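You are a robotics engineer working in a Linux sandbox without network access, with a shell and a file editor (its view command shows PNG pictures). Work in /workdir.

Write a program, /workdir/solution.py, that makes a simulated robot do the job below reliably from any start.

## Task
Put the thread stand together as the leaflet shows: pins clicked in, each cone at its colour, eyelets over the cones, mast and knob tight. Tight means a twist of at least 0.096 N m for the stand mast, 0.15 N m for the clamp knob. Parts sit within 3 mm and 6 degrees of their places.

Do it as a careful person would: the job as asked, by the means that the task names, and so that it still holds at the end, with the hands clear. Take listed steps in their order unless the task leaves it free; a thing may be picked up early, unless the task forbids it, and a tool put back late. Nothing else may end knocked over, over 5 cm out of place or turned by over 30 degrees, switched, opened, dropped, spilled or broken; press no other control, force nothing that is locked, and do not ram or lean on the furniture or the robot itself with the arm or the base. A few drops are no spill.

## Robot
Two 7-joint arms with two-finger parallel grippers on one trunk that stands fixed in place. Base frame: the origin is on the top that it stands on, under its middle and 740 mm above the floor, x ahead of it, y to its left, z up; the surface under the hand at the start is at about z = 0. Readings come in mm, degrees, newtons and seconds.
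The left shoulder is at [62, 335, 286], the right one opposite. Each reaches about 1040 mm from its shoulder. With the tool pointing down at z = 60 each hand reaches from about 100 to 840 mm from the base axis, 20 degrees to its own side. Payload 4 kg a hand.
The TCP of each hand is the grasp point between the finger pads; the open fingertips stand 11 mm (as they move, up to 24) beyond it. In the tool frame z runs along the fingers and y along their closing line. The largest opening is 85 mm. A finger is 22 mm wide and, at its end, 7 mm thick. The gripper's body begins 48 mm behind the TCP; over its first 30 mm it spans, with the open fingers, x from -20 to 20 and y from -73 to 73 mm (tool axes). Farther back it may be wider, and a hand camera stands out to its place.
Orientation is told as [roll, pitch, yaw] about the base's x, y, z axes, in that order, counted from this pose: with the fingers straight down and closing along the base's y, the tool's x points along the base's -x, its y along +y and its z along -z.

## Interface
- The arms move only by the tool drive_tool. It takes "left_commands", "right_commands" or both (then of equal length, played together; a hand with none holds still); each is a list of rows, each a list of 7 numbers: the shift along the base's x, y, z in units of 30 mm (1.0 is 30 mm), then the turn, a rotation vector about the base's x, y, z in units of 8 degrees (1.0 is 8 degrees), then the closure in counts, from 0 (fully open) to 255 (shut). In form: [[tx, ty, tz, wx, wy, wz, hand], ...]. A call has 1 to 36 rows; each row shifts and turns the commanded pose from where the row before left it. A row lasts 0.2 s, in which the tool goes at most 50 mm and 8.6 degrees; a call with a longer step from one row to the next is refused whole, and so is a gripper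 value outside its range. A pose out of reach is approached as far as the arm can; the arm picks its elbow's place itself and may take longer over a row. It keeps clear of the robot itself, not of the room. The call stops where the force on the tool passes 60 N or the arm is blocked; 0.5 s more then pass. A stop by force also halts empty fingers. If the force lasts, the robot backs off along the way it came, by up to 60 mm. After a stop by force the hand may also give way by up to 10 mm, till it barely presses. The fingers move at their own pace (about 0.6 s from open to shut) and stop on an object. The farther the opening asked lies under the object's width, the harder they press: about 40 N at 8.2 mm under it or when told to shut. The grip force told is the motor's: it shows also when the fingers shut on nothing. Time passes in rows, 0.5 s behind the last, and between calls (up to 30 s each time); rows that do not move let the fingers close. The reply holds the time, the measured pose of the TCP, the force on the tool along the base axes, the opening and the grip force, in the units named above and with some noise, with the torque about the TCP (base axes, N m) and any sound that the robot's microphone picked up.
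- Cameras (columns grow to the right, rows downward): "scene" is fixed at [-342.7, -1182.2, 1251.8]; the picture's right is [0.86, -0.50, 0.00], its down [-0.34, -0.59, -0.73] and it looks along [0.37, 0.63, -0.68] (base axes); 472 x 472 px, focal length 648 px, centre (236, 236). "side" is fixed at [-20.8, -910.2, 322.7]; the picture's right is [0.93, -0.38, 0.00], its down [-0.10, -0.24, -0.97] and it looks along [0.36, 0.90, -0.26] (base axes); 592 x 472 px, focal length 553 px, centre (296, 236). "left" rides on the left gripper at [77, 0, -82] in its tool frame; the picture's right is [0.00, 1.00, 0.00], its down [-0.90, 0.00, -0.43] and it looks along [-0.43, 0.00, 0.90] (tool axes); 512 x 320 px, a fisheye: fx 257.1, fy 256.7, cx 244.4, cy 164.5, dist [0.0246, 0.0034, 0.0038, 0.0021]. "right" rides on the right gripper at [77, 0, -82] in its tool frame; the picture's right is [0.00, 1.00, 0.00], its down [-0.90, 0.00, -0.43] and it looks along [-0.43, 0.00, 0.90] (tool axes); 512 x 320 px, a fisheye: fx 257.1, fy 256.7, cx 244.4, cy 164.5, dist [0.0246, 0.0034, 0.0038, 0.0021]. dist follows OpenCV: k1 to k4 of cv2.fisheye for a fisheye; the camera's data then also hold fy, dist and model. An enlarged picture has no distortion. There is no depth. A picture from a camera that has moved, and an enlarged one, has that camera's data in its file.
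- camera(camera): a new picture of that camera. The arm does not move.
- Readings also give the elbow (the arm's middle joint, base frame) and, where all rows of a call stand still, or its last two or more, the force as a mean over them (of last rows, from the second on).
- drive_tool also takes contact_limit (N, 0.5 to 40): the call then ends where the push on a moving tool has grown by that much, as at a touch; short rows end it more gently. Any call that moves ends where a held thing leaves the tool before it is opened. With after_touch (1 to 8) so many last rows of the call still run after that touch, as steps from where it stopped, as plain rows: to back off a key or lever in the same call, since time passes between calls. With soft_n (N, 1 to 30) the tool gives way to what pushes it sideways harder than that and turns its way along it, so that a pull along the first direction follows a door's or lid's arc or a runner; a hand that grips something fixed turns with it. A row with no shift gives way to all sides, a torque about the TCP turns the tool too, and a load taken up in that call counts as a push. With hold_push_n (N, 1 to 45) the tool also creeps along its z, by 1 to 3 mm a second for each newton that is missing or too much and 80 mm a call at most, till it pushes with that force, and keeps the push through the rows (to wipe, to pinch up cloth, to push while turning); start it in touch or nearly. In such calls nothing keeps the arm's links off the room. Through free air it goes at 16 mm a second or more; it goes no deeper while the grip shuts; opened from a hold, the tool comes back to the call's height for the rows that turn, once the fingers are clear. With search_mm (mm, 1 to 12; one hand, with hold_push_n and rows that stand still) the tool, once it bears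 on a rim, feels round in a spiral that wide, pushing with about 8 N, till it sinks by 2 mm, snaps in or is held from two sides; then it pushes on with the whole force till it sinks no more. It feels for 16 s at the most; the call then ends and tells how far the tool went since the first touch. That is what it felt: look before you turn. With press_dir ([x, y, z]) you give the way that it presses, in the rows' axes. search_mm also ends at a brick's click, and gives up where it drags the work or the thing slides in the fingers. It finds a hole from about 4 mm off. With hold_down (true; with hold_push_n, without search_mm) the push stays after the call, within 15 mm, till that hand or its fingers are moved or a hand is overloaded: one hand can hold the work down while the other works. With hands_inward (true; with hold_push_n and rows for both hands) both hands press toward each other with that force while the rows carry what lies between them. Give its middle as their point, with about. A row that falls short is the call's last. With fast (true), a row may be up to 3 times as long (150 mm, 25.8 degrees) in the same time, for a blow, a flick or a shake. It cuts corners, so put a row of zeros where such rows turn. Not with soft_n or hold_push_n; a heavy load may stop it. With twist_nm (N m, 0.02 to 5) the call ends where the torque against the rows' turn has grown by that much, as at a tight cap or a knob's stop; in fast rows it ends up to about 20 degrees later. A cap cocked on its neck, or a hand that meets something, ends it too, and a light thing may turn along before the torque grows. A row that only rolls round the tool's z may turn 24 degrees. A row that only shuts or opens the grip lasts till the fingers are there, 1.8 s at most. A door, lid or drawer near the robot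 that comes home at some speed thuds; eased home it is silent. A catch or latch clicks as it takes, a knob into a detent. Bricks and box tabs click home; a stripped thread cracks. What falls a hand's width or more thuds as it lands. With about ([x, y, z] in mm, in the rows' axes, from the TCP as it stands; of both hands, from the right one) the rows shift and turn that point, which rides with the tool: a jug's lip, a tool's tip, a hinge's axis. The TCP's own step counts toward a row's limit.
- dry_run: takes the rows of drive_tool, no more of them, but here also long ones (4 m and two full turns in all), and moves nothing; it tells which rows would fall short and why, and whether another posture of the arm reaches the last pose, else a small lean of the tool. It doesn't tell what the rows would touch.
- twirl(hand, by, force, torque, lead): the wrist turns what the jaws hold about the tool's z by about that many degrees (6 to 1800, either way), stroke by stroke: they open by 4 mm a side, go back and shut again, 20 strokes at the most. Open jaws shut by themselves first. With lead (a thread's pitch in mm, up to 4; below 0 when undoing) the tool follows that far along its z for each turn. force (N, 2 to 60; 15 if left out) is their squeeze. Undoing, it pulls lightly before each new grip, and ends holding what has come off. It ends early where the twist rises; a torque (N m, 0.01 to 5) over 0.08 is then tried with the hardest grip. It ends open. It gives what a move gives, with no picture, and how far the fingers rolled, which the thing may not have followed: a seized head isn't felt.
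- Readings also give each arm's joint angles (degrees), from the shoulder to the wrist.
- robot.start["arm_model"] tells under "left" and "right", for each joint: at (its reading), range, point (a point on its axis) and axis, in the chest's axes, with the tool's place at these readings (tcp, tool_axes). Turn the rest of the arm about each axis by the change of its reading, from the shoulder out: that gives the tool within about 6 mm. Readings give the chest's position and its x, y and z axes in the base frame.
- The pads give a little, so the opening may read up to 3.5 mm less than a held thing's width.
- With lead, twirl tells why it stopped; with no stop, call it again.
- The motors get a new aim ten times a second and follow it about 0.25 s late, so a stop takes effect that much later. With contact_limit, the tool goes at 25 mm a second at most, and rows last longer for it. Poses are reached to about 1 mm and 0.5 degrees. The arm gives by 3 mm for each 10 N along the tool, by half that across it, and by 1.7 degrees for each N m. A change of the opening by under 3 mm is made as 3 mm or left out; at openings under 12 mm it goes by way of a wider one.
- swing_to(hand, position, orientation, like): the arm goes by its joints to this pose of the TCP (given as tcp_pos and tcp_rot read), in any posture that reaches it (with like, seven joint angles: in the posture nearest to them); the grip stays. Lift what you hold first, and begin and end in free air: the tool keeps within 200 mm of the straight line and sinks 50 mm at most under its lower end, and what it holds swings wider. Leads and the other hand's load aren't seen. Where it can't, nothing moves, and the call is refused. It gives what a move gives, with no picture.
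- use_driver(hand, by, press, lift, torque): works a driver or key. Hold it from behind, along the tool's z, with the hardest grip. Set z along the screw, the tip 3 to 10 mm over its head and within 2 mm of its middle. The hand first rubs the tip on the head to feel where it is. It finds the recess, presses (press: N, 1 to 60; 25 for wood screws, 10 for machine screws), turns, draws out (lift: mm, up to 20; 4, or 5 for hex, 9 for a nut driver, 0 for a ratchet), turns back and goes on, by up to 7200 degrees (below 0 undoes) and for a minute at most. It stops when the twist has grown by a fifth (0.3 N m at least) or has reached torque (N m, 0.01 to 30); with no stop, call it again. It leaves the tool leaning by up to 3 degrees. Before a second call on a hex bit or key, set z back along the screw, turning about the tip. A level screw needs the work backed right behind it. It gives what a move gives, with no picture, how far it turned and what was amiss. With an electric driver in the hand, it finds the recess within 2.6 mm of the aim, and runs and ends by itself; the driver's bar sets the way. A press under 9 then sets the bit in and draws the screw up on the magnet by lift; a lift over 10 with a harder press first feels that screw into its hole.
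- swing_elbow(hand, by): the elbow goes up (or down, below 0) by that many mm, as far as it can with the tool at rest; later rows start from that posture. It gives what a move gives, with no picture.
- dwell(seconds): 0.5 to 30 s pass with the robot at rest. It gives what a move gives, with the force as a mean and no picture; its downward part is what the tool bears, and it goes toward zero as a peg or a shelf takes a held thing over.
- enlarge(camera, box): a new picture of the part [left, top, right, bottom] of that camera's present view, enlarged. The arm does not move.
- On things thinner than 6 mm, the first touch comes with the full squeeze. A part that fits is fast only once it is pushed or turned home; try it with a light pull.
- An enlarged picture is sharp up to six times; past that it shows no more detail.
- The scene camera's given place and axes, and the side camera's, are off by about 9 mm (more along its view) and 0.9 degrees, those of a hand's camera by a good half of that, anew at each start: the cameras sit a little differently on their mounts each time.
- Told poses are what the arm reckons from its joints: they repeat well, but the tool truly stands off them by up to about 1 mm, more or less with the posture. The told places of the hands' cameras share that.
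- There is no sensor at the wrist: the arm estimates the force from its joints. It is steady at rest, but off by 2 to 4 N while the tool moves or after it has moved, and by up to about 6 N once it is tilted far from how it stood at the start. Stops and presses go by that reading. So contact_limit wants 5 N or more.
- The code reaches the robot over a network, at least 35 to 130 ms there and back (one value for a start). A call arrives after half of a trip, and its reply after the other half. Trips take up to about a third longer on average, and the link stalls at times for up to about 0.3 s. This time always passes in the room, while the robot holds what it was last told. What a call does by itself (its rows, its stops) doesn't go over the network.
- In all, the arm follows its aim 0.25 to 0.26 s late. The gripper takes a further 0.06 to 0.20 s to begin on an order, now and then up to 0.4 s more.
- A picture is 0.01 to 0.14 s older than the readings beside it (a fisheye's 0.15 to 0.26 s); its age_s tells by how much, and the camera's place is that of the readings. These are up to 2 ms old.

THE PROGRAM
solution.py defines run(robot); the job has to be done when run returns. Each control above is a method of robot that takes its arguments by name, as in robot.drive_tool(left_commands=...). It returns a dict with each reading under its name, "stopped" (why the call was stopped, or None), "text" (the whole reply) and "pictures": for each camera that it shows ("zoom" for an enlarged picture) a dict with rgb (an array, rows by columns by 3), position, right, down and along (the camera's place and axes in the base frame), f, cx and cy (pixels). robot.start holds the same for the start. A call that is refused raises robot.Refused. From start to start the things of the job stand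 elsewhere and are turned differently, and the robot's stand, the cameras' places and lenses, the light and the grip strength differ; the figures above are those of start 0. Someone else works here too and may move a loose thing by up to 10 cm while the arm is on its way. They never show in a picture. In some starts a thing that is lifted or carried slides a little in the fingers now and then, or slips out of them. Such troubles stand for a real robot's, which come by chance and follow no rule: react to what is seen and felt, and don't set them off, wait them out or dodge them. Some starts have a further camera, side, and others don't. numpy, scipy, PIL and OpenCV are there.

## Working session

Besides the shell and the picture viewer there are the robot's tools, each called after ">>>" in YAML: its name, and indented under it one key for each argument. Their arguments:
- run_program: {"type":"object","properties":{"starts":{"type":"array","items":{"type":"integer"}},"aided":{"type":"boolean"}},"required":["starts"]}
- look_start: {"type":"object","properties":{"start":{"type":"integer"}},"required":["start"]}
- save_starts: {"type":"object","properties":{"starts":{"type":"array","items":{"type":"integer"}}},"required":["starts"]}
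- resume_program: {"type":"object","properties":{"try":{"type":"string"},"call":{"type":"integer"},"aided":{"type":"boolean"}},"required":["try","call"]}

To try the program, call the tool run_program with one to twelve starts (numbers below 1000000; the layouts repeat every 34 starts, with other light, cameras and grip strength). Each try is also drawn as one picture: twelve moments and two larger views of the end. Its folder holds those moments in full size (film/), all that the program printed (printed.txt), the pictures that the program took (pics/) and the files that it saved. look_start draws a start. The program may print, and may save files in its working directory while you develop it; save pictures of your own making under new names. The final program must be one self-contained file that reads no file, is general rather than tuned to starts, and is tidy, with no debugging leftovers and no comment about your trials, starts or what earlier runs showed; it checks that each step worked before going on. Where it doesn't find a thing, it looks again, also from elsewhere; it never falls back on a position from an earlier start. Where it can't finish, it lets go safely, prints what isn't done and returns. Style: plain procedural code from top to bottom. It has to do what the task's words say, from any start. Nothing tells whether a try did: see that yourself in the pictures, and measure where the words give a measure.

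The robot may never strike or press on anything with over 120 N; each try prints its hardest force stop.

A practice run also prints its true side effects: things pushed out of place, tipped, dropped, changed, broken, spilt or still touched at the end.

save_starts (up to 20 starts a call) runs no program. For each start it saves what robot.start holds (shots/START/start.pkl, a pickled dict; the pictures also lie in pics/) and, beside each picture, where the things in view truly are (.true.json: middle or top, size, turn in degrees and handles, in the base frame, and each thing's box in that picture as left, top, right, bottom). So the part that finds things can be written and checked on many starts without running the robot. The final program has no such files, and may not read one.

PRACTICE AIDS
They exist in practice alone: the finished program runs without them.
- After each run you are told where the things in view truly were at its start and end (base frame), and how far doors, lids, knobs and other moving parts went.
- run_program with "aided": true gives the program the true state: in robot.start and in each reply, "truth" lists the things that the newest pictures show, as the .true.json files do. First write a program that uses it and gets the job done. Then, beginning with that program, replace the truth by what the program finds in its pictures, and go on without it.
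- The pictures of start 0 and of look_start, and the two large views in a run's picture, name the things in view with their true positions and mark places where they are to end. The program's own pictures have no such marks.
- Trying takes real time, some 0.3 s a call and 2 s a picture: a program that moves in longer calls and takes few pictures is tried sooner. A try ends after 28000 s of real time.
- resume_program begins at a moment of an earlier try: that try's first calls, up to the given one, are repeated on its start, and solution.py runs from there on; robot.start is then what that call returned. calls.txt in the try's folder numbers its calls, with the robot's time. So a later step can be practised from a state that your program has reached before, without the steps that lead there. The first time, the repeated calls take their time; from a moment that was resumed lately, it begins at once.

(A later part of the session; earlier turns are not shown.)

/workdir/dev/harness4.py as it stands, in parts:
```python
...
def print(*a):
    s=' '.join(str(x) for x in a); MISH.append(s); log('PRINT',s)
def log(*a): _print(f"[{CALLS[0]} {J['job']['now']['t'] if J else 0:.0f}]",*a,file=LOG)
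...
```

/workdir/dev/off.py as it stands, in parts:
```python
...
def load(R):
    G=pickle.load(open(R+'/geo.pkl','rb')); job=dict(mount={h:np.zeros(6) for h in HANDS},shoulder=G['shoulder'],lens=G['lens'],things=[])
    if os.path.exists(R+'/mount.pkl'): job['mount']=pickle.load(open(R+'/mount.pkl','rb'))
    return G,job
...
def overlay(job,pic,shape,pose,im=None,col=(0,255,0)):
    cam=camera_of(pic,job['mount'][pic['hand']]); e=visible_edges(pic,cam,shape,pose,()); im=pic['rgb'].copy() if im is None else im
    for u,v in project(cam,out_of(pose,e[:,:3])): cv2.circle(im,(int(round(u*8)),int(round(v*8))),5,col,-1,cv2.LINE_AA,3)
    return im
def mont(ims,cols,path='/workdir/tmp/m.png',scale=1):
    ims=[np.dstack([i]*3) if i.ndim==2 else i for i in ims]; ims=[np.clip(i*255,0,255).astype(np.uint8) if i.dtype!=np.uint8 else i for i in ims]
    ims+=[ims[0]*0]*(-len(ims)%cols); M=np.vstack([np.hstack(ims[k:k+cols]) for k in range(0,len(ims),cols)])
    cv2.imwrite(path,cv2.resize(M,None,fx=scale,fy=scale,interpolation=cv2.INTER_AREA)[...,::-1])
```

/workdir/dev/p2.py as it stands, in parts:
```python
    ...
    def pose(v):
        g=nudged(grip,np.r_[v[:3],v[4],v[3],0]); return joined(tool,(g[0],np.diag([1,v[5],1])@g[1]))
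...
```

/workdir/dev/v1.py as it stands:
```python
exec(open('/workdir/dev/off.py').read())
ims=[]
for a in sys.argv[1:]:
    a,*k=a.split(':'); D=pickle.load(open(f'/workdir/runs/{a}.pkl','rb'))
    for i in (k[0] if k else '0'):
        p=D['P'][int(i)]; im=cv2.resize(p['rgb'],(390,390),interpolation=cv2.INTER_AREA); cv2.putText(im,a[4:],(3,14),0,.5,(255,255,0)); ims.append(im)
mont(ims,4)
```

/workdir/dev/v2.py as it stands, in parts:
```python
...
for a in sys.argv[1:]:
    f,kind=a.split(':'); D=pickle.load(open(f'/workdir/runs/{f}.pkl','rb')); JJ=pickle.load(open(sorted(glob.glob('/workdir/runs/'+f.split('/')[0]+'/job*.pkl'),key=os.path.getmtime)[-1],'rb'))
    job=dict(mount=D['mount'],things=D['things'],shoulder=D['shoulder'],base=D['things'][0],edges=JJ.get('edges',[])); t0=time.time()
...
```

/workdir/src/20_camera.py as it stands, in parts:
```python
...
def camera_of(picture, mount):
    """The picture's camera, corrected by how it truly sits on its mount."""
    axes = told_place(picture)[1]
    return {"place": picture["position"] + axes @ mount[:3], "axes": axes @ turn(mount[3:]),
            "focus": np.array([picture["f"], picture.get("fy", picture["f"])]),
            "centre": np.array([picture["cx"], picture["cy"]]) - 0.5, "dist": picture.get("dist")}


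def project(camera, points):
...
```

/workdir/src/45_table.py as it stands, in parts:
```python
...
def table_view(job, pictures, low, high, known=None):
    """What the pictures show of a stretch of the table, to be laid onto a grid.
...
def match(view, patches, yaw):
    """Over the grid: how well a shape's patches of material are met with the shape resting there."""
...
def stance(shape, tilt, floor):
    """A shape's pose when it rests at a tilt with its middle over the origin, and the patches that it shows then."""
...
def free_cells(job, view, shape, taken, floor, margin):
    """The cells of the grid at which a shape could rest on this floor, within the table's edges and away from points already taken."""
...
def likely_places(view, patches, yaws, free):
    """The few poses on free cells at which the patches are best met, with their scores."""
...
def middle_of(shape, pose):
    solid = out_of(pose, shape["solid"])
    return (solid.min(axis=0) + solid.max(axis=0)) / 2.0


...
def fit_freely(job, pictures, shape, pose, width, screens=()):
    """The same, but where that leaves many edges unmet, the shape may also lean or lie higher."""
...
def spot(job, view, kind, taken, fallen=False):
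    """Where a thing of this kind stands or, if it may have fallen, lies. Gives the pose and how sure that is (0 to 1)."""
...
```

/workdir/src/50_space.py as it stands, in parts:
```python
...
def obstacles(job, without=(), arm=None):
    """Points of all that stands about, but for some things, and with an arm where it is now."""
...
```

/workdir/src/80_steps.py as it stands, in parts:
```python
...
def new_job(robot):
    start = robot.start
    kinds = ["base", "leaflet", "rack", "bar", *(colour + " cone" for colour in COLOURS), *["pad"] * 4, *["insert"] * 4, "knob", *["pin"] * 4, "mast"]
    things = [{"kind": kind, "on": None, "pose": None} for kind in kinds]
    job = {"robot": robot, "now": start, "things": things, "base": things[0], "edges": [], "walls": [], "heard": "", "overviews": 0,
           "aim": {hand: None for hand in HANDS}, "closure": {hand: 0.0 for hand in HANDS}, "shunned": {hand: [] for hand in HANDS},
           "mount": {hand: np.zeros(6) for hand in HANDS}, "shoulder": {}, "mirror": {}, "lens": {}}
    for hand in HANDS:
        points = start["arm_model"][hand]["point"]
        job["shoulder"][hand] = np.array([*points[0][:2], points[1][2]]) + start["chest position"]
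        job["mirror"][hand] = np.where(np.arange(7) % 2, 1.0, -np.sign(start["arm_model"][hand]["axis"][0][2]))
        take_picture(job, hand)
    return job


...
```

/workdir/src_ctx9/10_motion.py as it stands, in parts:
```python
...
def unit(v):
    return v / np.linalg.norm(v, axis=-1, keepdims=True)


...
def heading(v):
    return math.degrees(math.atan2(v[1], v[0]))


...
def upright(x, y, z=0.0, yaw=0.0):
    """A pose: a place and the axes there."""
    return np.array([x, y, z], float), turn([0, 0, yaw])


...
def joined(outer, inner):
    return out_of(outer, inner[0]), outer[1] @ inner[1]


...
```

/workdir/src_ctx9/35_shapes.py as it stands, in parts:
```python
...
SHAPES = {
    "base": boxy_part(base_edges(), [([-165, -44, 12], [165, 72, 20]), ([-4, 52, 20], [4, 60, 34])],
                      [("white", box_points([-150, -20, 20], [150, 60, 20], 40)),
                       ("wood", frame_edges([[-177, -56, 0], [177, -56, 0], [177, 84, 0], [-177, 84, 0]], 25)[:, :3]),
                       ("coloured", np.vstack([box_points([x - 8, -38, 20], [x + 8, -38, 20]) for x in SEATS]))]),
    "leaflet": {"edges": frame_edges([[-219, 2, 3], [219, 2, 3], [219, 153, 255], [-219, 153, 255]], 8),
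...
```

View /workdir/tmp/m.png

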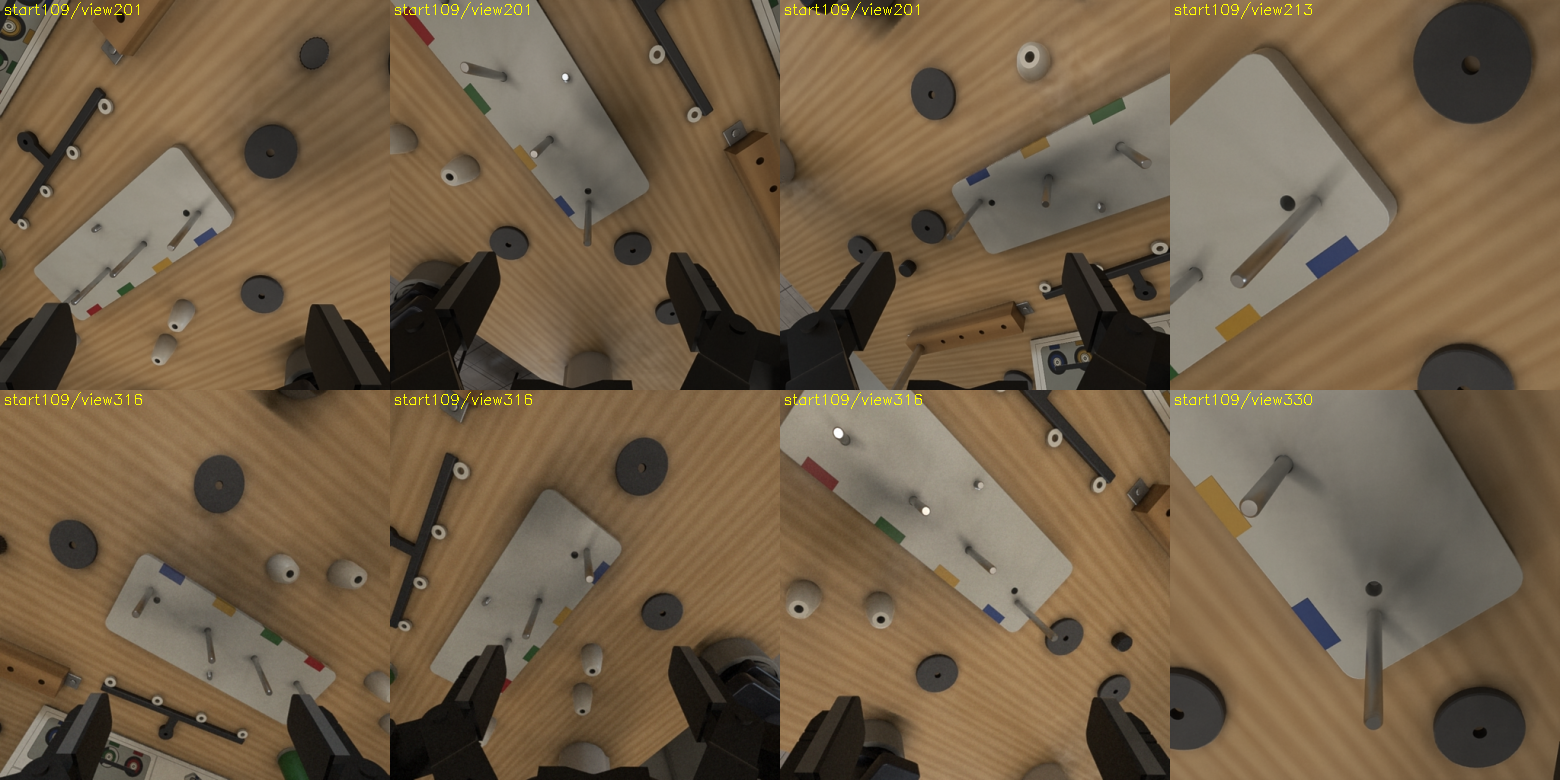

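```bash
cd /workdir; for s in 100 111; do dev/L 037_start$s | grep -v dry_r | grep -B6 "pad slipped" | cut -c1-150; done; dev/L 037_start105 | grep -v dry_r | grep -B3 -A32 "pin slipped" | cut -c1-150
```

```text
[293 449] fit pad [410.7 -348.7 0. ] 0.0 d [-0.8 -0.4 0. ] share 0.92
[294 454] drive r [409.8 -348.3 35.4] [-0.1 -0.3 44.8] F[-0.5 1.7 -1.1] op 74.2/0.2 q[8, 34, 16, 125, -23, 23, -108] []
[297 456] fit pad [410.6 -348.8 0. ] 0.0 d [-0.1 -0.1 0. ] share 0.94
[298 459] drive r [410.7 -348.5 23.8] [-0.1 -0.3 44.8] F[0.7 1.6 0.1] op 74.2/0.0 q[7, 35, 15, 125, -25, 21, -107] []
[306 476] ease 7 52.8 0.0
[308 478] held pad [6.8 -0.4 17.6] d [6.4 -0.4 -6.2] tilt 50.7 share 0.42 op 53.1 true off [-2.2 -0.4 35.8] tilt 0
[309 480] PRINT the pad at the yellow mark: the pad slipped out of the right hand
[253 441] fit pad [357.7 -271.3 0. ] 0.0 d [0. -0.1 0. ] share 0.95
[254 447] drive r [357.7 -271.2 34.9] [0.2 -0.4 -164.8] F[-1.7 1.6 0.9] op 74.5/0.0 q[10, 31, -1, 132, 3, 16, 0] []
[257 450] fit pad [357.8 -270.8 0. ] 0.0 d [0.1 0.5 0. ] share 0.98
[258 453] drive r [358.2 -271.2 24. ] [0.2 -0.3 -164.8] F[0.8 2.2 1.9] op 74.5/0.1 q[10, 33, -1, 132, 3, 14, 0] []
[268 474] ease 7 52.9 0.0
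[270 476] held pad [3.1 0.8 25. ] d [3.3 0.8 1.7] tilt 48.9 share 0.47 op 52.9 true off [0.4 -1.1 28.6] tilt 0
[271 481] PRINT the pad at the green mark: the pad slipped out of the right hand
--
[283 511] fit pad [358.2 -270.9 0. ] 0.0 d [0.3 0.6 0. ] share 0.95
[284 517] drive r [358.3 -271.9 36. ] [-0.2 -0.1 -164.6] F[0.4 1.3 0.8] op 74.5/0.1 q[14, 30, 4, 132, -8, 16, 13] []
[289 522] fit pad [358.4 -270.7 0. ] 0.0 d [0.2 0.2 0. ] share 0.96
[290 525] drive r [358.7 -270.5 23.4] [-0.2 -0.1 -164.6] F[0.4 1.5 1. ] op 74.5/0.0 q[13, 33, 3, 133, -9, 14, 13] []
[298 546] ease 7 52.9 0.1
[300 548] held pad [4. 0.1 23.6] d [4.3 0.1 0.2] tilt 49.3 share 0.44 op 52.9 true off [-1.1 -0.7 30.1] tilt 0
[301 551] PRINT the pad at the green mark: the pad slipped out of the right hand
[166 254] held pin [0.6 -0.2 88.1] d [0.1 -0.2 0.2] tilt 0.4 share 0.92 true off [321.9 -172. 95.4] tilt 1
[166 254] picked r [494. -301. 188.7] [-0.3 -0.2 -89.8] F[0.9 -0.7 -0.5] op 8.2/27.7 q[-6, 25, -14, 98, 7, 57, 79]
[168 260] drive r [323.5 -65.2 227.9] [0.4 -0.5 -134.8] F[0.8 -1.1 0.1] op 0.0/22.2 q[34, 14, -13, 105, 4, 60, -4] ['heard: thud', 'stopped in row 11 
[170 264] PRINT the pin at the yellow mark: the pin slipped out of the right hand
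[170 264] FIND AGAIN pin
[179 279] free pin [316.7 -64.7 4.8] -90.8 tilt 0.0 d [-1. -3.1 0. ] share 0.30
[179 279] SPOTF pin (array([258.9, -52.4, 23.5]), -21, 90) 0.48 cpu 6
[182 293] swing r [379.9 -213.6 430.3] [-0.3 -0.1 -159.8] F[1. -1.2 -0.8] op 85.0/0.1 q[17, 4, -1, 79, 0, 96, 0] []
[191 306] free pin [316.9 -62.7 13. ] -90.7 tilt 1.6 d [-0.8 -1.1 8.2] share 0.20
[191 306] SPOTF pin (array([360.6, -93.6, 2.5]), 159, 78) 0.36 cpu 8
[191 306] free pin [258.3 -54. 23.5] -20.2 tilt 90.0 d [-0.5 -1.6 0. ] share 0.76
[191 306] found table [258.3 -54. 23.5] 90
[191 306] plan pin seat inf None cpu 3
[191 306] plan pin seat 20.2 right cpu 0
[194 331] swing r [379.7 -214.3 430.2] [-0.2 -0.1 -160. ] F[0.4 -2. 0. ] op 85.0/0.0 q[13, 4, -6, 79, 0, 96, 0] []
[194 331] PICK pin right [496. -345.1 6. ] yaw,pitch [-135. -0.]
[197 335] fit pin [494.3 -345.3 6. ] -89.9 d [-1.8 -0.1 0. ] share 0.83
[198 341] drive r [494.3 -344.4 105.8] [0.4 0.1 -135.2] F[-0.1 -1.1 0.8] op 27.7/0.0 q[0, 31, 2, 105, -1, 42, 48] []
[201 343] fit pin [494. -345.5 6. ] -89.9 d [-0.3 -0.2 0. ] share 0.87
[202 346] drive r [494.3 -345.5 94. ] [0.4 0.1 -135.2] F[-0.2 -1.1 1.1] op 27.7/0.1 q[0, 32, 2, 106, -1, 40, 48] []
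[206 352] held pin [-0.5 -0.2 88.1] d [-0.1 -0.2 0.1] tilt 0.4 share 0.92 true off [134.1 -382.9 93.8] tilt 1
[206 352] picked r [494.3 -345.5 189.4] [0.4 0.1 -135.2] F[-0.5 -0.8 -1.5] op 8.2/27.5 q[0, 23, 2, 99, 0, 56, 47]
[209 357] fit base [318. -21.5 -0.2] -90.8 d [-0.3 0.1 0. ] share 1.00
[210 357] held pin [-0.5 -0.1 88.1] d [0. 0.1 -0.1] tilt 0.3 share 0.92 true off [59.1 -55.7 134.6] tilt 1
[212 361] fit ring [317.4 -61.4 20.2] 0.0 d [-0. 0.2 0. ] share 1.00
[213 362] over [317.4 -61.4 20.2]
[215 368] drive r [318.1 -61.4 100. ] [-0.3 -0.2 -135.8] F[-0.1 -1.4 1.5] op 8.2/28.1 q[41, 26, -5, 117, 3, 36, -5] []
[216 369] drive r [318.3 -61.3 98.1] [-0.3 -0.3 -135.8] F[-1.1 -2. 5.9] op 8.2/27.3 q[41, 26, -5, 117, 3, 36, -5] []
[217 370] drive r [318.6 -60.9 97.1] [-0.3 -0.2 -135.8] F[-1.6 -2.7 8.7] op 8.2/28.4 q[41, 27, -5, 117, 3, 36, -5] []
[218 372] drive r [318.3 -60.4 94.2] [-0.1 -0.2 -135.8] F[-0.4 -2.8 7.8] op 8.2/27.9 q[41, 27, -5, 117, 4, 35, -6] ['heard: snap']
[219 373] drive r [318.6 -60.3 92.8] [-0.1 -0.1 -135.8] F[-0.4 -2.6 9.1] op 8.2/28.3 q[41, 27, -5, 117, 4, 35, -6] []
[220 374] drive r [318.5 -60.4 92.8] [-0.1 0. -135.8] F[1.1 -1.6 2.9] op 8.2/27.8 q[41, 27, -5, 117, 4, 35, -6] []
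[222 378] ===== the pin at the blue mark
[222 378] plan pin seat 232.7 left cpu 1
[227 390] swing l [379.6 446.7 430.4] [-0.1 -0.1 -160. ] F[2. 0. 1.2] op 85.0/0.0 q[-12, 3, 8, 80, 0, 96, 0] []
[229 392] PICK pin left [258.3 -54. 23.5] yaw,pitch [159.8 -30. ]
```

```bash
cd /workdir && dev/L 037_start111 | grep -v dry_r | sed -n '/yellow cone slipped/,/===== the blue/p' | grep -E "SPOTF|free|found|PRINT|PICK|fit" | cut -c1-130 | head -40;  dev/L 037_start111 | grep -v dry_r | grep -B4 "yellow cone slipped" | cut -c1-170; dev/L 037_start111 | grep -v dry_r | grep -B8 "did not get round the bar" | cut -c1-170; dev/L 037_start100 | grep -v dry_r | grep -B8 "PUT DOWN" | cut -c1-150
```

```text
[640 1242] PRINT the yellow cone: the yellow cone slipped out of the left hand
[649 1258] SPOTF yellow cone (array([469.3, 168.7, 26.3]), -131, 80) 0.34 cpu 8
[661 1293] SPOTF yellow cone (array([535.2, 126. , 45.1]), -25, 106) 0.20 cpu 7
[661 1293] free cone [469.5 170.8 26.3] -124.8 tilt 80.0 d [0.2 2. 0. ] share 0.31
[693 1347] SPOTF yellow cone (array([517.8, 109.8, 28. ]), 2, 95) 0.16 cpu 19
[732 1427] SPOTF yellow cone (array([446.2, 119.6, 28. ]), -114, 95) 0.30 cpu 21
[743 1477] SPOTF yellow cone (array([464.1, 164.9, 32.6]), 61, 98) 0.36 cpu 6
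[752 1503] SPOTF yellow cone (array([476.1, 184.9, 26.3]), -116, 80) 0.21 cpu 7
[752 1503] free cone [468.8 171.3 35.5] 85.5 tilt 100.1 d [4.8 6.4 2.9] share 0.48
[752 1503] SPOTF yellow cone (array([380.3, 134.6, 26.3]), 12, 80) 0.15 cpu 19
[752 1503] found table [468.8 171.3 35.5] 100
[752 1503] PICK yellow cone left [468.8 171.3 35.5] yaw,pitch [62.7 -45. ]
[756 1545] fit cone [473.4 178.3 35.5] 83.5 d [4.5 7. 0. ] share 0.44
[763 1558] fit cone [473.5 175.8 35.5] 82.7 d [0.2 -2.5 0. ] share 0.26
[763 1558] PRINT the yellow cone: the yellow cone is not where it was
[775 1580] free cone [263.5 -53.3 28.8] -107.0 tilt 0.0 d [1.8 1.1 0. ] share 0.55
[775 1580] SPOTF yellow cone (array([469.3, 167.1, 26.1]), -125, 78) 0.36 cpu 7
[784 1606] SPOTF yellow cone (array([468.5, 169.3, 29.2]), 102, 96) 0.28 cpu 7
[784 1606] free cone [469.5 170.3 26.1] -124.5 tilt 77.8 d [0.2 3.2 0. ] share 0.31
[810 1651] SPOTF yellow cone (array([459.4, 67.8, 26.3]), 86, 80) 0.27 cpu 15
[824 1701] SPOTF yellow cone (array([539.2, 128.6, 28. ]), -24, 95) 0.35 cpu 7
[833 1728] SPOTF yellow cone (array([472.2, 176.3, 28. ]), 61, 95) 0.67 cpu 7
[833 1728] free cone [535.9 123. 32.8] -27.5 tilt 98.4 d [-3.4 -5.5 4.9] share 0.29
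[833 1728] SPOTF yellow cone (array([474.4, 230.7, 28. ]), 81, 95) 0.19 cpu 19
[833 1728] found table [472.2 176.3 28. ] 95
[833 1728] PICK yellow cone left [472.2 176.3 28. ] yaw,pitch [60.9 -40. ]
[837 1770] fit cone [472.3 176.5 28. ] 60.9 d [0.1 0.1 0. ] share 0.90
[842 1780] fit cone [472.8 176.8 28. ] 60.8 d [0.5 0.3 0. ] share 0.49
[870 1848] SPOTF yellow cone (array([627.4, 451.7, 0. ]), 0, 0) 0.91 cpu 4
[870 1848] found table [627.4 451.7 0. ] 0
[870 1848] PICK yellow cone left [627.4 451.7 0. ] yaw,pitch [-165. -0.]
[873 1857] fit cone [627.1 451.8 0. ] 0.0 d [-0.3 0.1 0. ] share 0.93
[876 1864] fit cone [626.5 451.4 0. ] 0.0 d [-0.6 -0.4 0. ] share 0.78
[884 1882] fit base [273.3 -16.1 -0.2] -106.9 d [0. 0. 0.] share 1.00
[894 1901] free cone [262. -54.2 30.1] -107.2 tilt 0.1 d [0.3 0.2 1.4] share 0.84
[631 1223] drive l [211.4 472.1 74.5] [-0.1 -5.1 -135.1] F[-0.7 -0.2 -0.3] op 68.3/0.0 q[-19, 20, 30, 143, -23, 25, 25] []
[636 1231] held yellow cone [4.7 0. 73.6] d [0.1 0. -0.3] tilt 0.5 share 0.81 true off [-0.5 -0.3 0.8] tilt 0
[636 1231] picked l [210.5 472.1 169.5] [0. -5. -135.] F[-1.6 1.2 -2.3] op 45.9/33.0 q[-6, 1, 39, 135, -1, 48, 1]
[638 1238] drive l [380.3 168.7 274.2] [-0.3 -4.9 143.8] F[-1.5 0.8 -0.5] op 0.0/12.2 q[32, 12, 6, 98, 0, 73, 9] ['heard: thud', 'stopped in row 23 (left hand): the held 
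[640 1242] PRINT the yellow cone: the yellow cone slipped out of the left hand
[955 2152] drive r [327. -33.7 204. ] [0.3 -2.1 53.2] F[-0.8 1.4 -0.3] op 24.9/0.1 q[100, 53, 100, 107, -54, 86, -116] []
[957 2157] ===== the guide bar
[957 2157] plan bar seat 1.8 left cpu 0
[959 2163] PICK bar left [515.2 -11.4 0. ] yaw,pitch [-173.8 -0. ]
[962 2169] fit bar [521.7 -15.2 0. ] -86.7 d [6.5 -3.9 0. ] share 0.98
[963 2175] drive l [497.4 -17.8 37.2] [-0.2 0.1 -176.4] F[-1.4 0.5 0.2] op 36.4/0.1 q[36, 50, -3, 81, 3, 48, -44] []
[965 2177] fit bar [521.7 -15.1 0. ] -86.6 d [0. 0.1 0. ] share 0.94
[966 2179] drive l [496.9 -17.2 32.1] [-0.2 0.1 -176.4] F[-0.7 -0.3 -0.9] op 36.4/0.0 q[36, 50, -3, 81, 3, 48, -44] ['touch@5']
[967 2181] PRINT the guide bar: the fingers did not get round the bar
[710 1259] swing r [395. -388.7 430.8] [0.1 -0.1 169.8] F[2.5 2.5 -0.3] op 31.7/0.0 q[-9, 3, 0, 79, 0, 96, 0] []
[710 1259] PICK knob right [325.5 -368.5 0. ] yaw,pitch [165. -5.]
[713 1262] fit knob [325.2 -368.2 0. ] 0.0 d [-0.3 0.3 0. ] share 0.74
[714 1267] drive r [326.9 -369.7 40.7] [-0.2 -5.1 165.2] F[1.3 1.1 -0.3] op 47.7/0.1 q[-9, 29, 0, 134, -2, 21, -3] []
[716 1269] fit knob [324.7 -368.3 0. ] 0.0 d [-0.4 -0.1 0. ] share 0.81
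[717 1271] drive r [326.5 -369.4 28.7] [-0.2 -5.1 165.2] F[0.9 1. 1.8] op 47.7/0.1 q[-9, 32, 0, 134, -2, 18, -3] []
[723 1278] held knob [0.9 -0.1 28.1] d [0.2 -0.1 -0.7] tilt 0.4 share 0.98 
[723 1278] picked r [326.1 -368.6 123.4] [-0.2 -4.9 165.2] F[0.8 2.3 -0.5] op 25.9/31.7 q[-8, 16, 1, 129, -1, 39, -4]
[723 1278] PUT DOWN right
```

```bash
cd /workdir; cat dev/s1.py; /usr/bin/time -v python3 dev/s1.py 037_start100 2>&1 | grep -E "Maximum res|Elapsed|^037|start" | cut -c1-200; python3 - <<'EOF'
import pickle
D=pickle.load(open('/workdir/runs/037_start100/view'+sorted(__import__('os').listdir('/workdir/runs/037_start100'),key=lambda f:(not f.startswith('view'),f))[0][4:],'rb'))
print([p['rgb'].shape for p in D['P']])
EOF
grep -h " ease " runs/037*/log.txt | awk '{printf "%s:%s:%s ",$4,$5,$6} END{print ""}'; python3 -c "
from PIL import Image;import glob
print({Image.open(f).size for f in glob.glob('/workdir/runs/037_start110/pics/*.png')+glob.glob('/workdir/runs/037_start110/pics/*.jpg')})"
```

```text
exec(open('/workdir/dev/off.py').read())
for R in sys.argv[1:]:
    fs=sorted(glob.glob(f'/workdir/runs/{R}/view*.pkl'))
    V=pickle.load(open(fs[0],'rb')); V2=pickle.load(open(fs[1],'rb'))
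    kinds = ["base", "leaflet", "rack", "bar", *(colour + " cone" for colour in COLOURS), *["pad"] * 4, *["insert"] * 4, "knob", *["pin"] * 4, "mast"]
    things = [{"kind": kind, "on": None, "pose": None} for kind in kinds]
    job=dict(things=things,base=things[0],edges=[],walls=[],mount=V['mount'],shoulder=V['shoulder'])
    t0=time.time()
    view=table_view(job,V['P'],*TABLE_REACH); find_edges(job,view); take_stock(job,view,things[:3],0.1)
    print(R,[(t['kind'],t['on']) for t in things[:3]],[(n,round(l)) for n,l in job['edges']])
    job['mount']=V2['mount']; view=table_view(job,V2['P'],*TABLE_REACH); find_edges(job,view)
    take_stock(job, view, [thing for thing in job["things"] if thing["kind"] not in ("pin", "mast")])
    print([t['kind'] for t in things[:17] if t['on'] is None], mark_colours(view,things[0]['pose']),round(time.time()-t0))
[(320, 512, 3), (320, 512, 3), (320, 512, 3), (320, 512, 3), (320, 512, 3), (320, 512, 3), (320, 512, 3), (320, 512, 3)]
1:53.8:2.2 1:54.1:2.3 7:52.8:0.0 1:54.4:1.6 1:54.4:3.6 1:53.5:1.9 1:53.2:2.2 1:53.5:2.8 1:53.5:2.5 1:54.4:2.7 1:54.1:2.4 1:54.1:2.4 1:54.4:2.4 1:53.3:2.0 1:53.5:1.7 1:54.0:2.3 1:54.0:2.0 1:53.9:1.6 1:53.9:1.6 3:53.5:1.5 1:53.5:1.7 1:53.4:1.6 1:53.8:1.9 1:53.8:2.2 1:53.8:1.5 1:54.0:1.9 1:54.0:2.5 1:54.0:2.2 1:53.6:2.0 1:53.1:2.0 1:53.6:2.5 1:53.1:1.9 1:53.1:2.0 1:53.5:2.8 7:52.9:0.0 7:52.9:0.1 1:54.0:2.9 3:53.5:2.8 1:53.5:2.3 
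{(512, 320), (512, 512), (472, 472), (592, 472)}
```

```bash
cd /workdir && cat dev/m.py; ls runs/037_start100/o30[0-9]* runs/037_start111/o27[0-9]* runs/037_start111/o30[0-9]*; python3 dev/m.py 4 330 runs/037_start100/o297* runs/037_start100/o308* runs/037_start111/o270* runs/037_start111/o300*; sed -n '296,310p' runs/037_start100/calls.txt; cat >> dev/s1.py <<'EOF'
import resource; print('maxrss MB',resource.getrusage(resource.RUSAGE_SELF).ru_maxrss/1024)
EOF
python3 dev/s1.py 037_start100 | cut -c1-200
```

```text
import sys,cv2,numpy as np,glob
fs=[f for a in sys.argv[3:] for f in sorted(glob.glob(a))]; cols=int(sys.argv[1]); S=int(sys.argv[2]); ims=[]
for f in fs:
    im=cv2.imread(f); k=S/max(im.shape[:2]); im=cv2.resize(im,None,fx=k,fy=k,interpolation=cv2.INTER_AREA); c=np.zeros((S,S,3),np.uint8); c[:im.shape[0],:im.shape[1]]=im[:S,:S]
    cv2.putText(c,f.split('start')[-1][:22],(3,12),0,0.42,(0,255,255)); ims.append(c)
ims+=[ims[0]*0]*(-len(ims)%cols); cv2.imwrite('/workdir/tmp/m.png',np.vstack([np.hstack(ims[k:k+cols]) for k in range(0,len(ims),cols)]))
runs/037_start100/o308_held.jpg
runs/037_start111/o270_held.jpg
runs/037_start111/o300_held.jpg
296 456.4 s drive_tool
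297 456.5 s enlarge
298 458.7 s drive_tool
299 460.4 s drive_tool
300 462.9 s drive_tool
301 464.3 s drive_tool
302 466.4 s drive_tool
303 469.2 s drive_tool
304 472.2 s drive_tool
305 474.4 s drive_tool
306 476.3 s drive_tool
307 478.1 s drive_tool
308 478.1 s enlarge
309 480.4 s drive_tool
310 480.5 s dry_run
037_start100 [('base', 'table'), ('leaflet', 'table'), ('rack', 'table')] [(array([0., 1., 0.]), 676), (array([-1.,  0.,  0.]), 52), (array([-0., -1.,  0.]), 624), (array([ 1., -0.,  0.]), 792)]
[] ('red', 'green', 'yellow', 'blue') 22
maxrss MB 416.26953125
```

View /workdir/tmp/m.png

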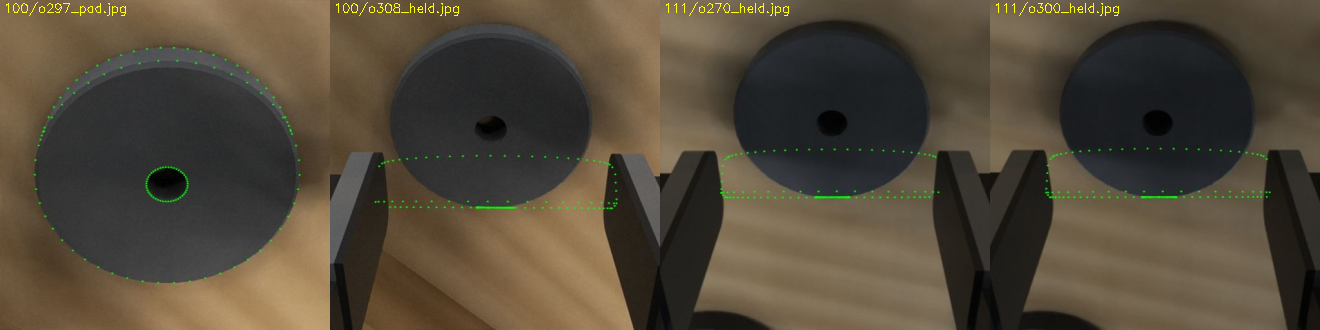

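```bash
cd /workdir && python3 dev/v1.py 037_start111/view649:012 037_start111/view661:0 037_start111/view784:01 037_start111/view833:01
```

```text
(no output)
```

View /workdir/tmp/m.png

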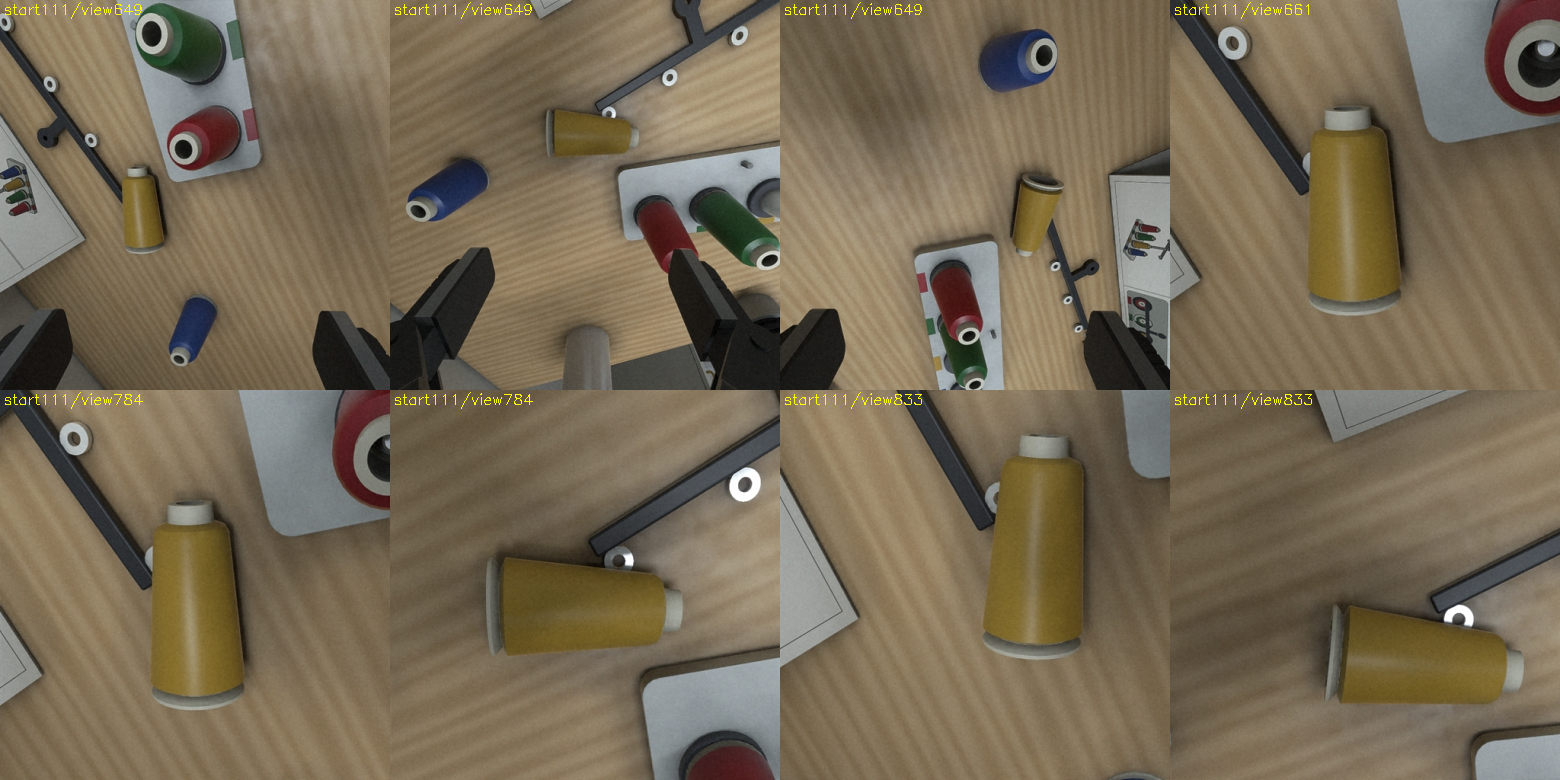

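```bash
cd /workdir && cat > dev/v3.py <<'EOF'
exec(open('/workdir/dev/off.py').read())
ims=[]
for a in sys.argv[1:]:
    f,kind=a.split(':'); D=pickle.load(open(f'/workdir/runs/{f}.pkl','rb'))
    job=dict(mount=D['mount'],things=D['things'],shoulder=D['shoulder'],base=D['things'][0],edges=D['edges']); shape=SHAPES[kind]
    view=table_view(job,D['P'],D['low'],D['high'],D['known']); taken=obstacles(job)
    for tilt,floor in itertools.product(shape['tilts'],(0.,20.)):
        resting,patches=stance(shape,tilt,floor); yaws=[0.0] if "round" in shape and tilt % 180 == 0 else np.arange(-180.0, 180.0, 3.0)
        for place,score in likely_places(view,patches,yaws,free_cells(job,view,shape,taken,floor,22.)):
            out=[]
            for e in (0,180) if tilt%180 else (0,):
                p0=joined(place,joined(upright(0,0,0,e),resting)); pose,share=fit_freely(job,view['pictures'],shape,p0,15. if 'cone' in kind else 9.)
                out.append(f"{middle_of(shape,pose).round()} h{heading(pose[1][:,2]):.0f} t{np.degrees(np.arccos(pose[1][2,2])):.0f} {share:.2f}")
            print(tilt,floor,place[0][:2],round(heading(place[1][:,0])),f'{score:.2f}',*out)
    for s in view['sights']: ims.append(cv2.resize(s['maps'][shape['patches'][0][0]]*s['clear']*.7+.3*s['clear'],(300,300)))
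mont(ims,3)
EOF
python3 dev/v3.py "037_start111/view649:yellow cone" "037_start111/view661:yellow cone"
```

```text
0 0.0 [451.2  157.89] 0 0.83 [459. 154.  54.] h0 t0 0.25
0 0.0 [439.2  129.89] 0 0.74 [437. 110.  55.] h104 t3 0.25
0 0.0 [419.2  113.89] 0 0.63 [435. 111.  54.] h0 t0 0.25
0 0.0 [475.2  153.89] 0 0.62 [461. 154.  54.] h0 t0 0.23
0 20.0 [379.2  117.89] 0 0.20 [363. 108.  74.] h0 t0 0.26
0 20.0 [235.2   -2.11] 0 0.19 [238.  -1.  73.] h-156 t1 0.21
0 20.0 [379.2   89.89] 0 0.16 [364. 102.  74.] h99 t4 0.23
0 20.0 [227.2  -30.11] 0 0.15 [220. -44.  73.] h7 t8 0.38
95 0.0 [447.2  157.89] 147 0.97 [473. 134.  27.] h131 t90 0.24 [443. 170.  27.] h-17 t95 0.33
95 0.0 [475.2  133.89] -33 0.96 [480. 140.  32.] h-24 t102 0.27 [479. 131.  27.] h131 t95 0.27
95 0.0 [431.2  129.89] -171 0.90 [452. 132.  27.] h-154 t95 0.29 [440. 134.  27.] h25 t95 0.27
95 0.0 [423.2   97.89] -126 0.85 [446. 116.  27.] h-118 t95 0.31 [430. 109.  27.] h53 t95 0.35
95 20.0 [387.2  113.89] -150 0.32 [381. 113.  47.] h-158 t95 0.22 [373. 115.  47.] h22 t95 0.20
95 20.0 [235.2   -6.11] 141 0.31 [259. -13.  47.] h130 t95 0.24 [246. -14.  47.] h-39 t95 0.32
95 20.0 [227.2  -30.11] -177 0.26 [241. -40.  52.] h-175 t97 0.33 [243. -32.  50.] h-9 t102 0.33
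80 0.0 [475.2  145.89] -18 0.98 [476. 145.  31.] h-26 t80 0.28 [474. 137.  31.] h146 t80 0.31
80 0.0 [439.2  157.89] 159 0.91 [462. 142.  31.] h143 t80 0.21 [432. 165.  31.] h-12 t80 0.23
80 0.0 [459.2  125.89] -60 0.88 [436. 121.  31.] h-77 t80 0.25 [475. 134.  31.] h127 t80 0.27
80 0.0 [423.2  113.89] -144 0.84 [441. 133.  31.] h-131 t80 0.41 [432. 122.  31.] h55 t80 0.39
80 20.0 [387.2  117.89] -174 0.39 [391. 117.  51.] h171 t80 0.26 [383. 107.  51.] h-9 t80 0.21
80 20.0 [243.2    1.89] 123 0.31 [266.  -2.  51.] h108 t80 0.24 [253.  -1.  51.] h-54 t80 0.30
0 0.0 [444.53 161.34] 0 0.58 [456. 151.  54.] h0 t0 0.14
0 0.0 [432.53 133.34] 0 0.55 [445. 118.  54.] h0 t0 0.12
0 0.0 [472.53 141.34] 0 0.47 [457. 152.  54.] h0 t0 0.15
0 20.0 [384.53 105.34] 0 0.18 [367. 110.  72.] h39 t1 0.15
0 20.0 [376.53  81.34] 0 0.13 [387.  96.  74.] h0 t0 0.10
95 0.0 [440.53 153.34] 153 0.88 [432. 162.  28.] h155 t96 0.10 [430. 174.  27.] h-34 t95 0.22
95 0.0 [468.53 129.34] -36 0.87 [482. 138.  32.] h-27 t99 0.14 [489. 137.  27.] h140 t95 0.19
95 0.0 [476.53 153.34] -12 0.76 [487. 147.  27.] h-29 t89 0.12 [492. 142.  36.] h154 t106 0.26
95 0.0 [428.53 129.34] 174 0.76 [443. 121.  27.] h-169 t95 0.12 [435. 140.  27.] h6 t95 0.12
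95 20.0 [388.53 117.34] -171 0.29 [384. 119.  47.] h-179 t95 0.15 [402. 109.  47.] h-8 t95 0.12
95 20.0 [380.53  93.34] -168 0.21 [390. 108.  47.] h180 t95 0.15 [365. 102.  47.] h4 t95 0.16
80 0.0 [472.53 145.34] -9 0.85 [476. 144.  38.] h-26 t77 0.17 [482. 134.  45.] h153 t94 0.16
80 0.0 [432.53 141.34] 159 0.79 [443. 128.  31.] h177 t84 0.13 [432. 162.  31.] h-9 t80 0.18
80 0.0 [444.53 165.34] 153 0.76 [437. 156.  32.] h147 t83 0.11 [432. 163.  31.] h-11 t80 0.17
80 0.0 [416.53 121.34] -144 0.67 [443. 127.  33.] h-125 t76 0.27 [429. 132.  33.] h34 t78 0.21
80 20.0 [388.53 117.34] -138 0.29 [388. 114.  51.] h-155 t80 0.11 [394. 122.  51.] h45 t76 0.09
```

View /workdir/tmp/m.png

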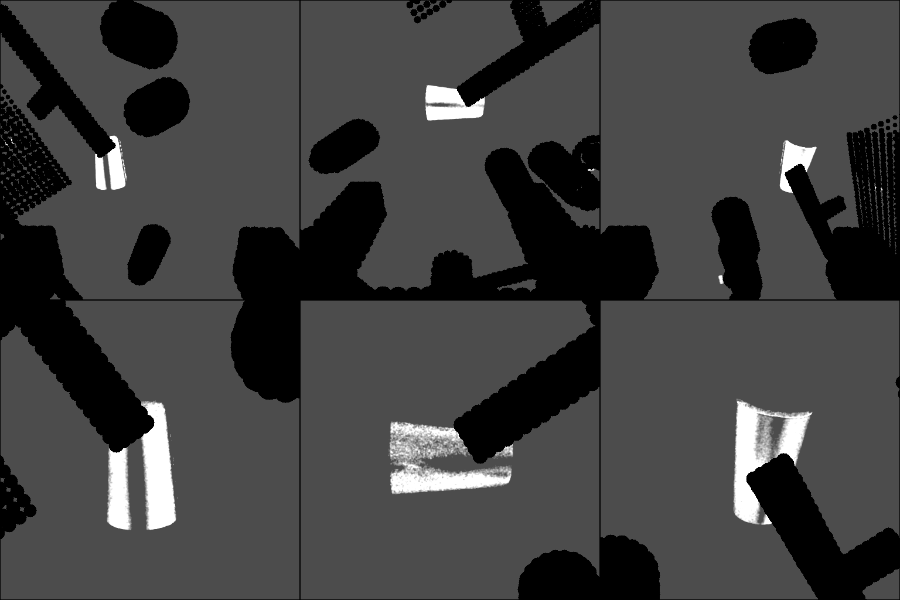

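```bash
cd /workdir && cat > dev/f0.py <<'EOF'
# list first views after each drop
import re,glob,os,sys
out=[]
for R in sorted(glob.glob('/workdir/runs/03[2-9]_*')+glob.glob('/workdir/runs/04*_*')):
    if not os.path.exists(R+'/log.txt'): continue
    views=sorted(int(f.split('view')[-1][:-4]) for f in glob.glob(R+'/view*.pkl')); L=open(R+'/log.txt').read().split('\n'); want=None
    for l in L:
        m=re.search(r'the ([a-z ]+?) slipped out',l.split(': ')[-1]) if 'PRINT' in l else None
        if m: want=m.group(1)
        m=re.match(r'\[(\d+) \d+\] FIND AGAIN (.*)',l)
        if m and m.group(2)==want:
            v=[v for v in views if v>int(m.group(1))]
            if v: out.append(f"{os.path.basename(R)}/view{v[0]:03d}:{want}")
            want=None
print('\n'.join(out))
EOF
python3 dev/f0.py > dev/falls.txt; cut -d: -f2 dev/falls.txt | sed 's/.* cone/cone/' | sort | uniq -c
cat > dev/f1.py <<'EOF'
# detector on saved first views; args: kind filter; montage of the fits
exec(open('/workdir/dev/off.py').read())
from multiprocessing import Pool
cv2.setNumThreads(1)
def one(a):
    f,kind=a.split(':'); D=pickle.load(open(f'/workdir/runs/{f}.pkl','rb'))
    E=D.get('edges') or pickle.load(open(sorted(glob.glob('/workdir/runs/'+f.split('/')[0]+'/job*.pkl'),key=os.path.getmtime)[-1],'rb'))['edges']
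    job=dict(mount=D['mount'],things=D['things'],shoulder=D['shoulder'],base=D['things'][0],edges=E); t0=time.time()
    pose,sure=detect(job,D,kind)
    if pose is None: return a+' None',np.zeros((200,200,3),np.uint8)
    m=middle_of(SHAPES[kind],pose); p=min(D['P'],key=lambda p:np.linalg.norm(unit(m-p['position'])-p['along'])); c=project(camera_of(p,job['mount'][p['hand']]),m); k=int(p['f']*(.9 if kind in('mast','bar') else .5))
    im=cv2.resize(cv2.getRectSubPix(overlay(job,p,SHAPES[kind],pose),(k,k),tuple(map(float,c))),(200,200),interpolation=cv2.INTER_AREA)
    cv2.putText(im,f"{f[1:3]}_{f[9:].replace('view','')} {sure:.2f}",(2,12),0,.45,(255,255,0))
    return f"{f[1:3]}_{f[9:].replace('view','')} {m.round().astype(int).tolist()} t{np.degrees(np.arccos(np.clip(pose[1][2,2],-1,1))):.0f} {sure:.2f} {time.time()-t0:.0f}s",im
def detect(job,D,kind):
    if 'spot_fallen' in globals(): return spot_fallen(job,table_view(job,D['P'],D['low'],D['high'],look_alikes(job,kind)),kind,[])
    return spot(job,table_view(job,D['P'],D['low'],D['high'],obstacles(job,[job['base']])),kind,obstacles(job),True)
L=[l.strip() for l in open('/workdir/dev/falls.txt') if any(k in l for k in sys.argv[1:])]
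with Pool(2) as P: R=P.map(one,L,1)
print('; '.join(r[0] for r in R)); mont([r[1] for r in R],7)
EOF
timeout 560 python3 dev/f1.py :pin :mast
```

```text
      6 cone
      9 insert
      6 mast
     15 pad
     10 pinmultiprocessing.pool.RemoteTraceback: 
"""
Traceback (most recent call last):
  File "/workdir/dev/f1.py", line 7, in one
    E=D.get('edges') or pickle.load(open(sorted(glob.glob('/workdir/runs/'+f.split('/')[0]+'/job*.pkl'),key=os.path.getmtime)[-1],'rb'))['edges']
                        ~~~~~~~~~~~~~~~~~~~~~~~~~~~~~~~~~~~~~~~~~~~~~~~~~~~~~~~~~~~~~~~~~~~~~~~~~~~~~~~~~~~~~~~~~~~~~~~~~~~~~~~~~~~~~~~~^^^^^^^^^
KeyError: 'edges'
"""

The above exception was the direct cause of the following exception:

Traceback (most recent call last):
  File "/workdir/dev/f1.py", line 19, in <module>
    with Pool(2) as P: R=P.map(one,L,1)
                         ~~~~~^^^^^^^^^
KeyError: 'edges'
```

View /workdir/tmp/m.png

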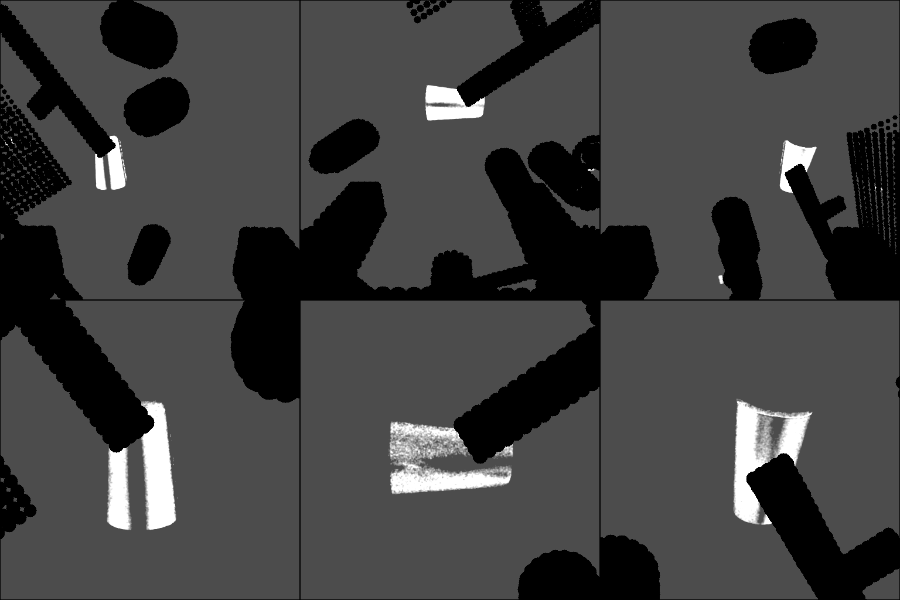

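```bash
cd /workdir; sed -i "s/,'rb'))\['edges'\]/,'rb')).get('edges',[])/" dev/f1.py && timeout 560 python3 dev/f1.py :pin :mast
```

```text
32_1/229 [301, -86, 22] t96 0.39 8s; 34_14/712 [525, -223, 19] t97 0.48 14s; 34_17/725 [582, -14, 19] t97 0.27 17s; 34_18/116 [353, -117, 23] t90 0.58 7s; 34_18/185 [396, -66, 3] t90 0.55 7s; 34_18/411 [411, -59, 3] t90 0.40 7s; 34_18/1010 [302, -88, 39] t83 0.27 17s; 34_19/113 [474, 36, 3] t90 0.35 7s; 34_19/415 [284, 42, 23] t90 0.60 7s; 34_19/3073 [270, 37, 43] t81 0.17 16s; 34_20/207 [232, -76, 17] t90 0.26 7s; 34_20/1715 [482, -91, 8] t90 0.51 16s; 34_24/255 [359, -129, 3] t90 0.60 6s; 34_24/2761 [554, 107, 8] t90 0.31 17s; 37_105/179 [306, -70, 23] t90 0.48 7s; 37_109/201 [276, -51, 13] t78 0.29 7s
```

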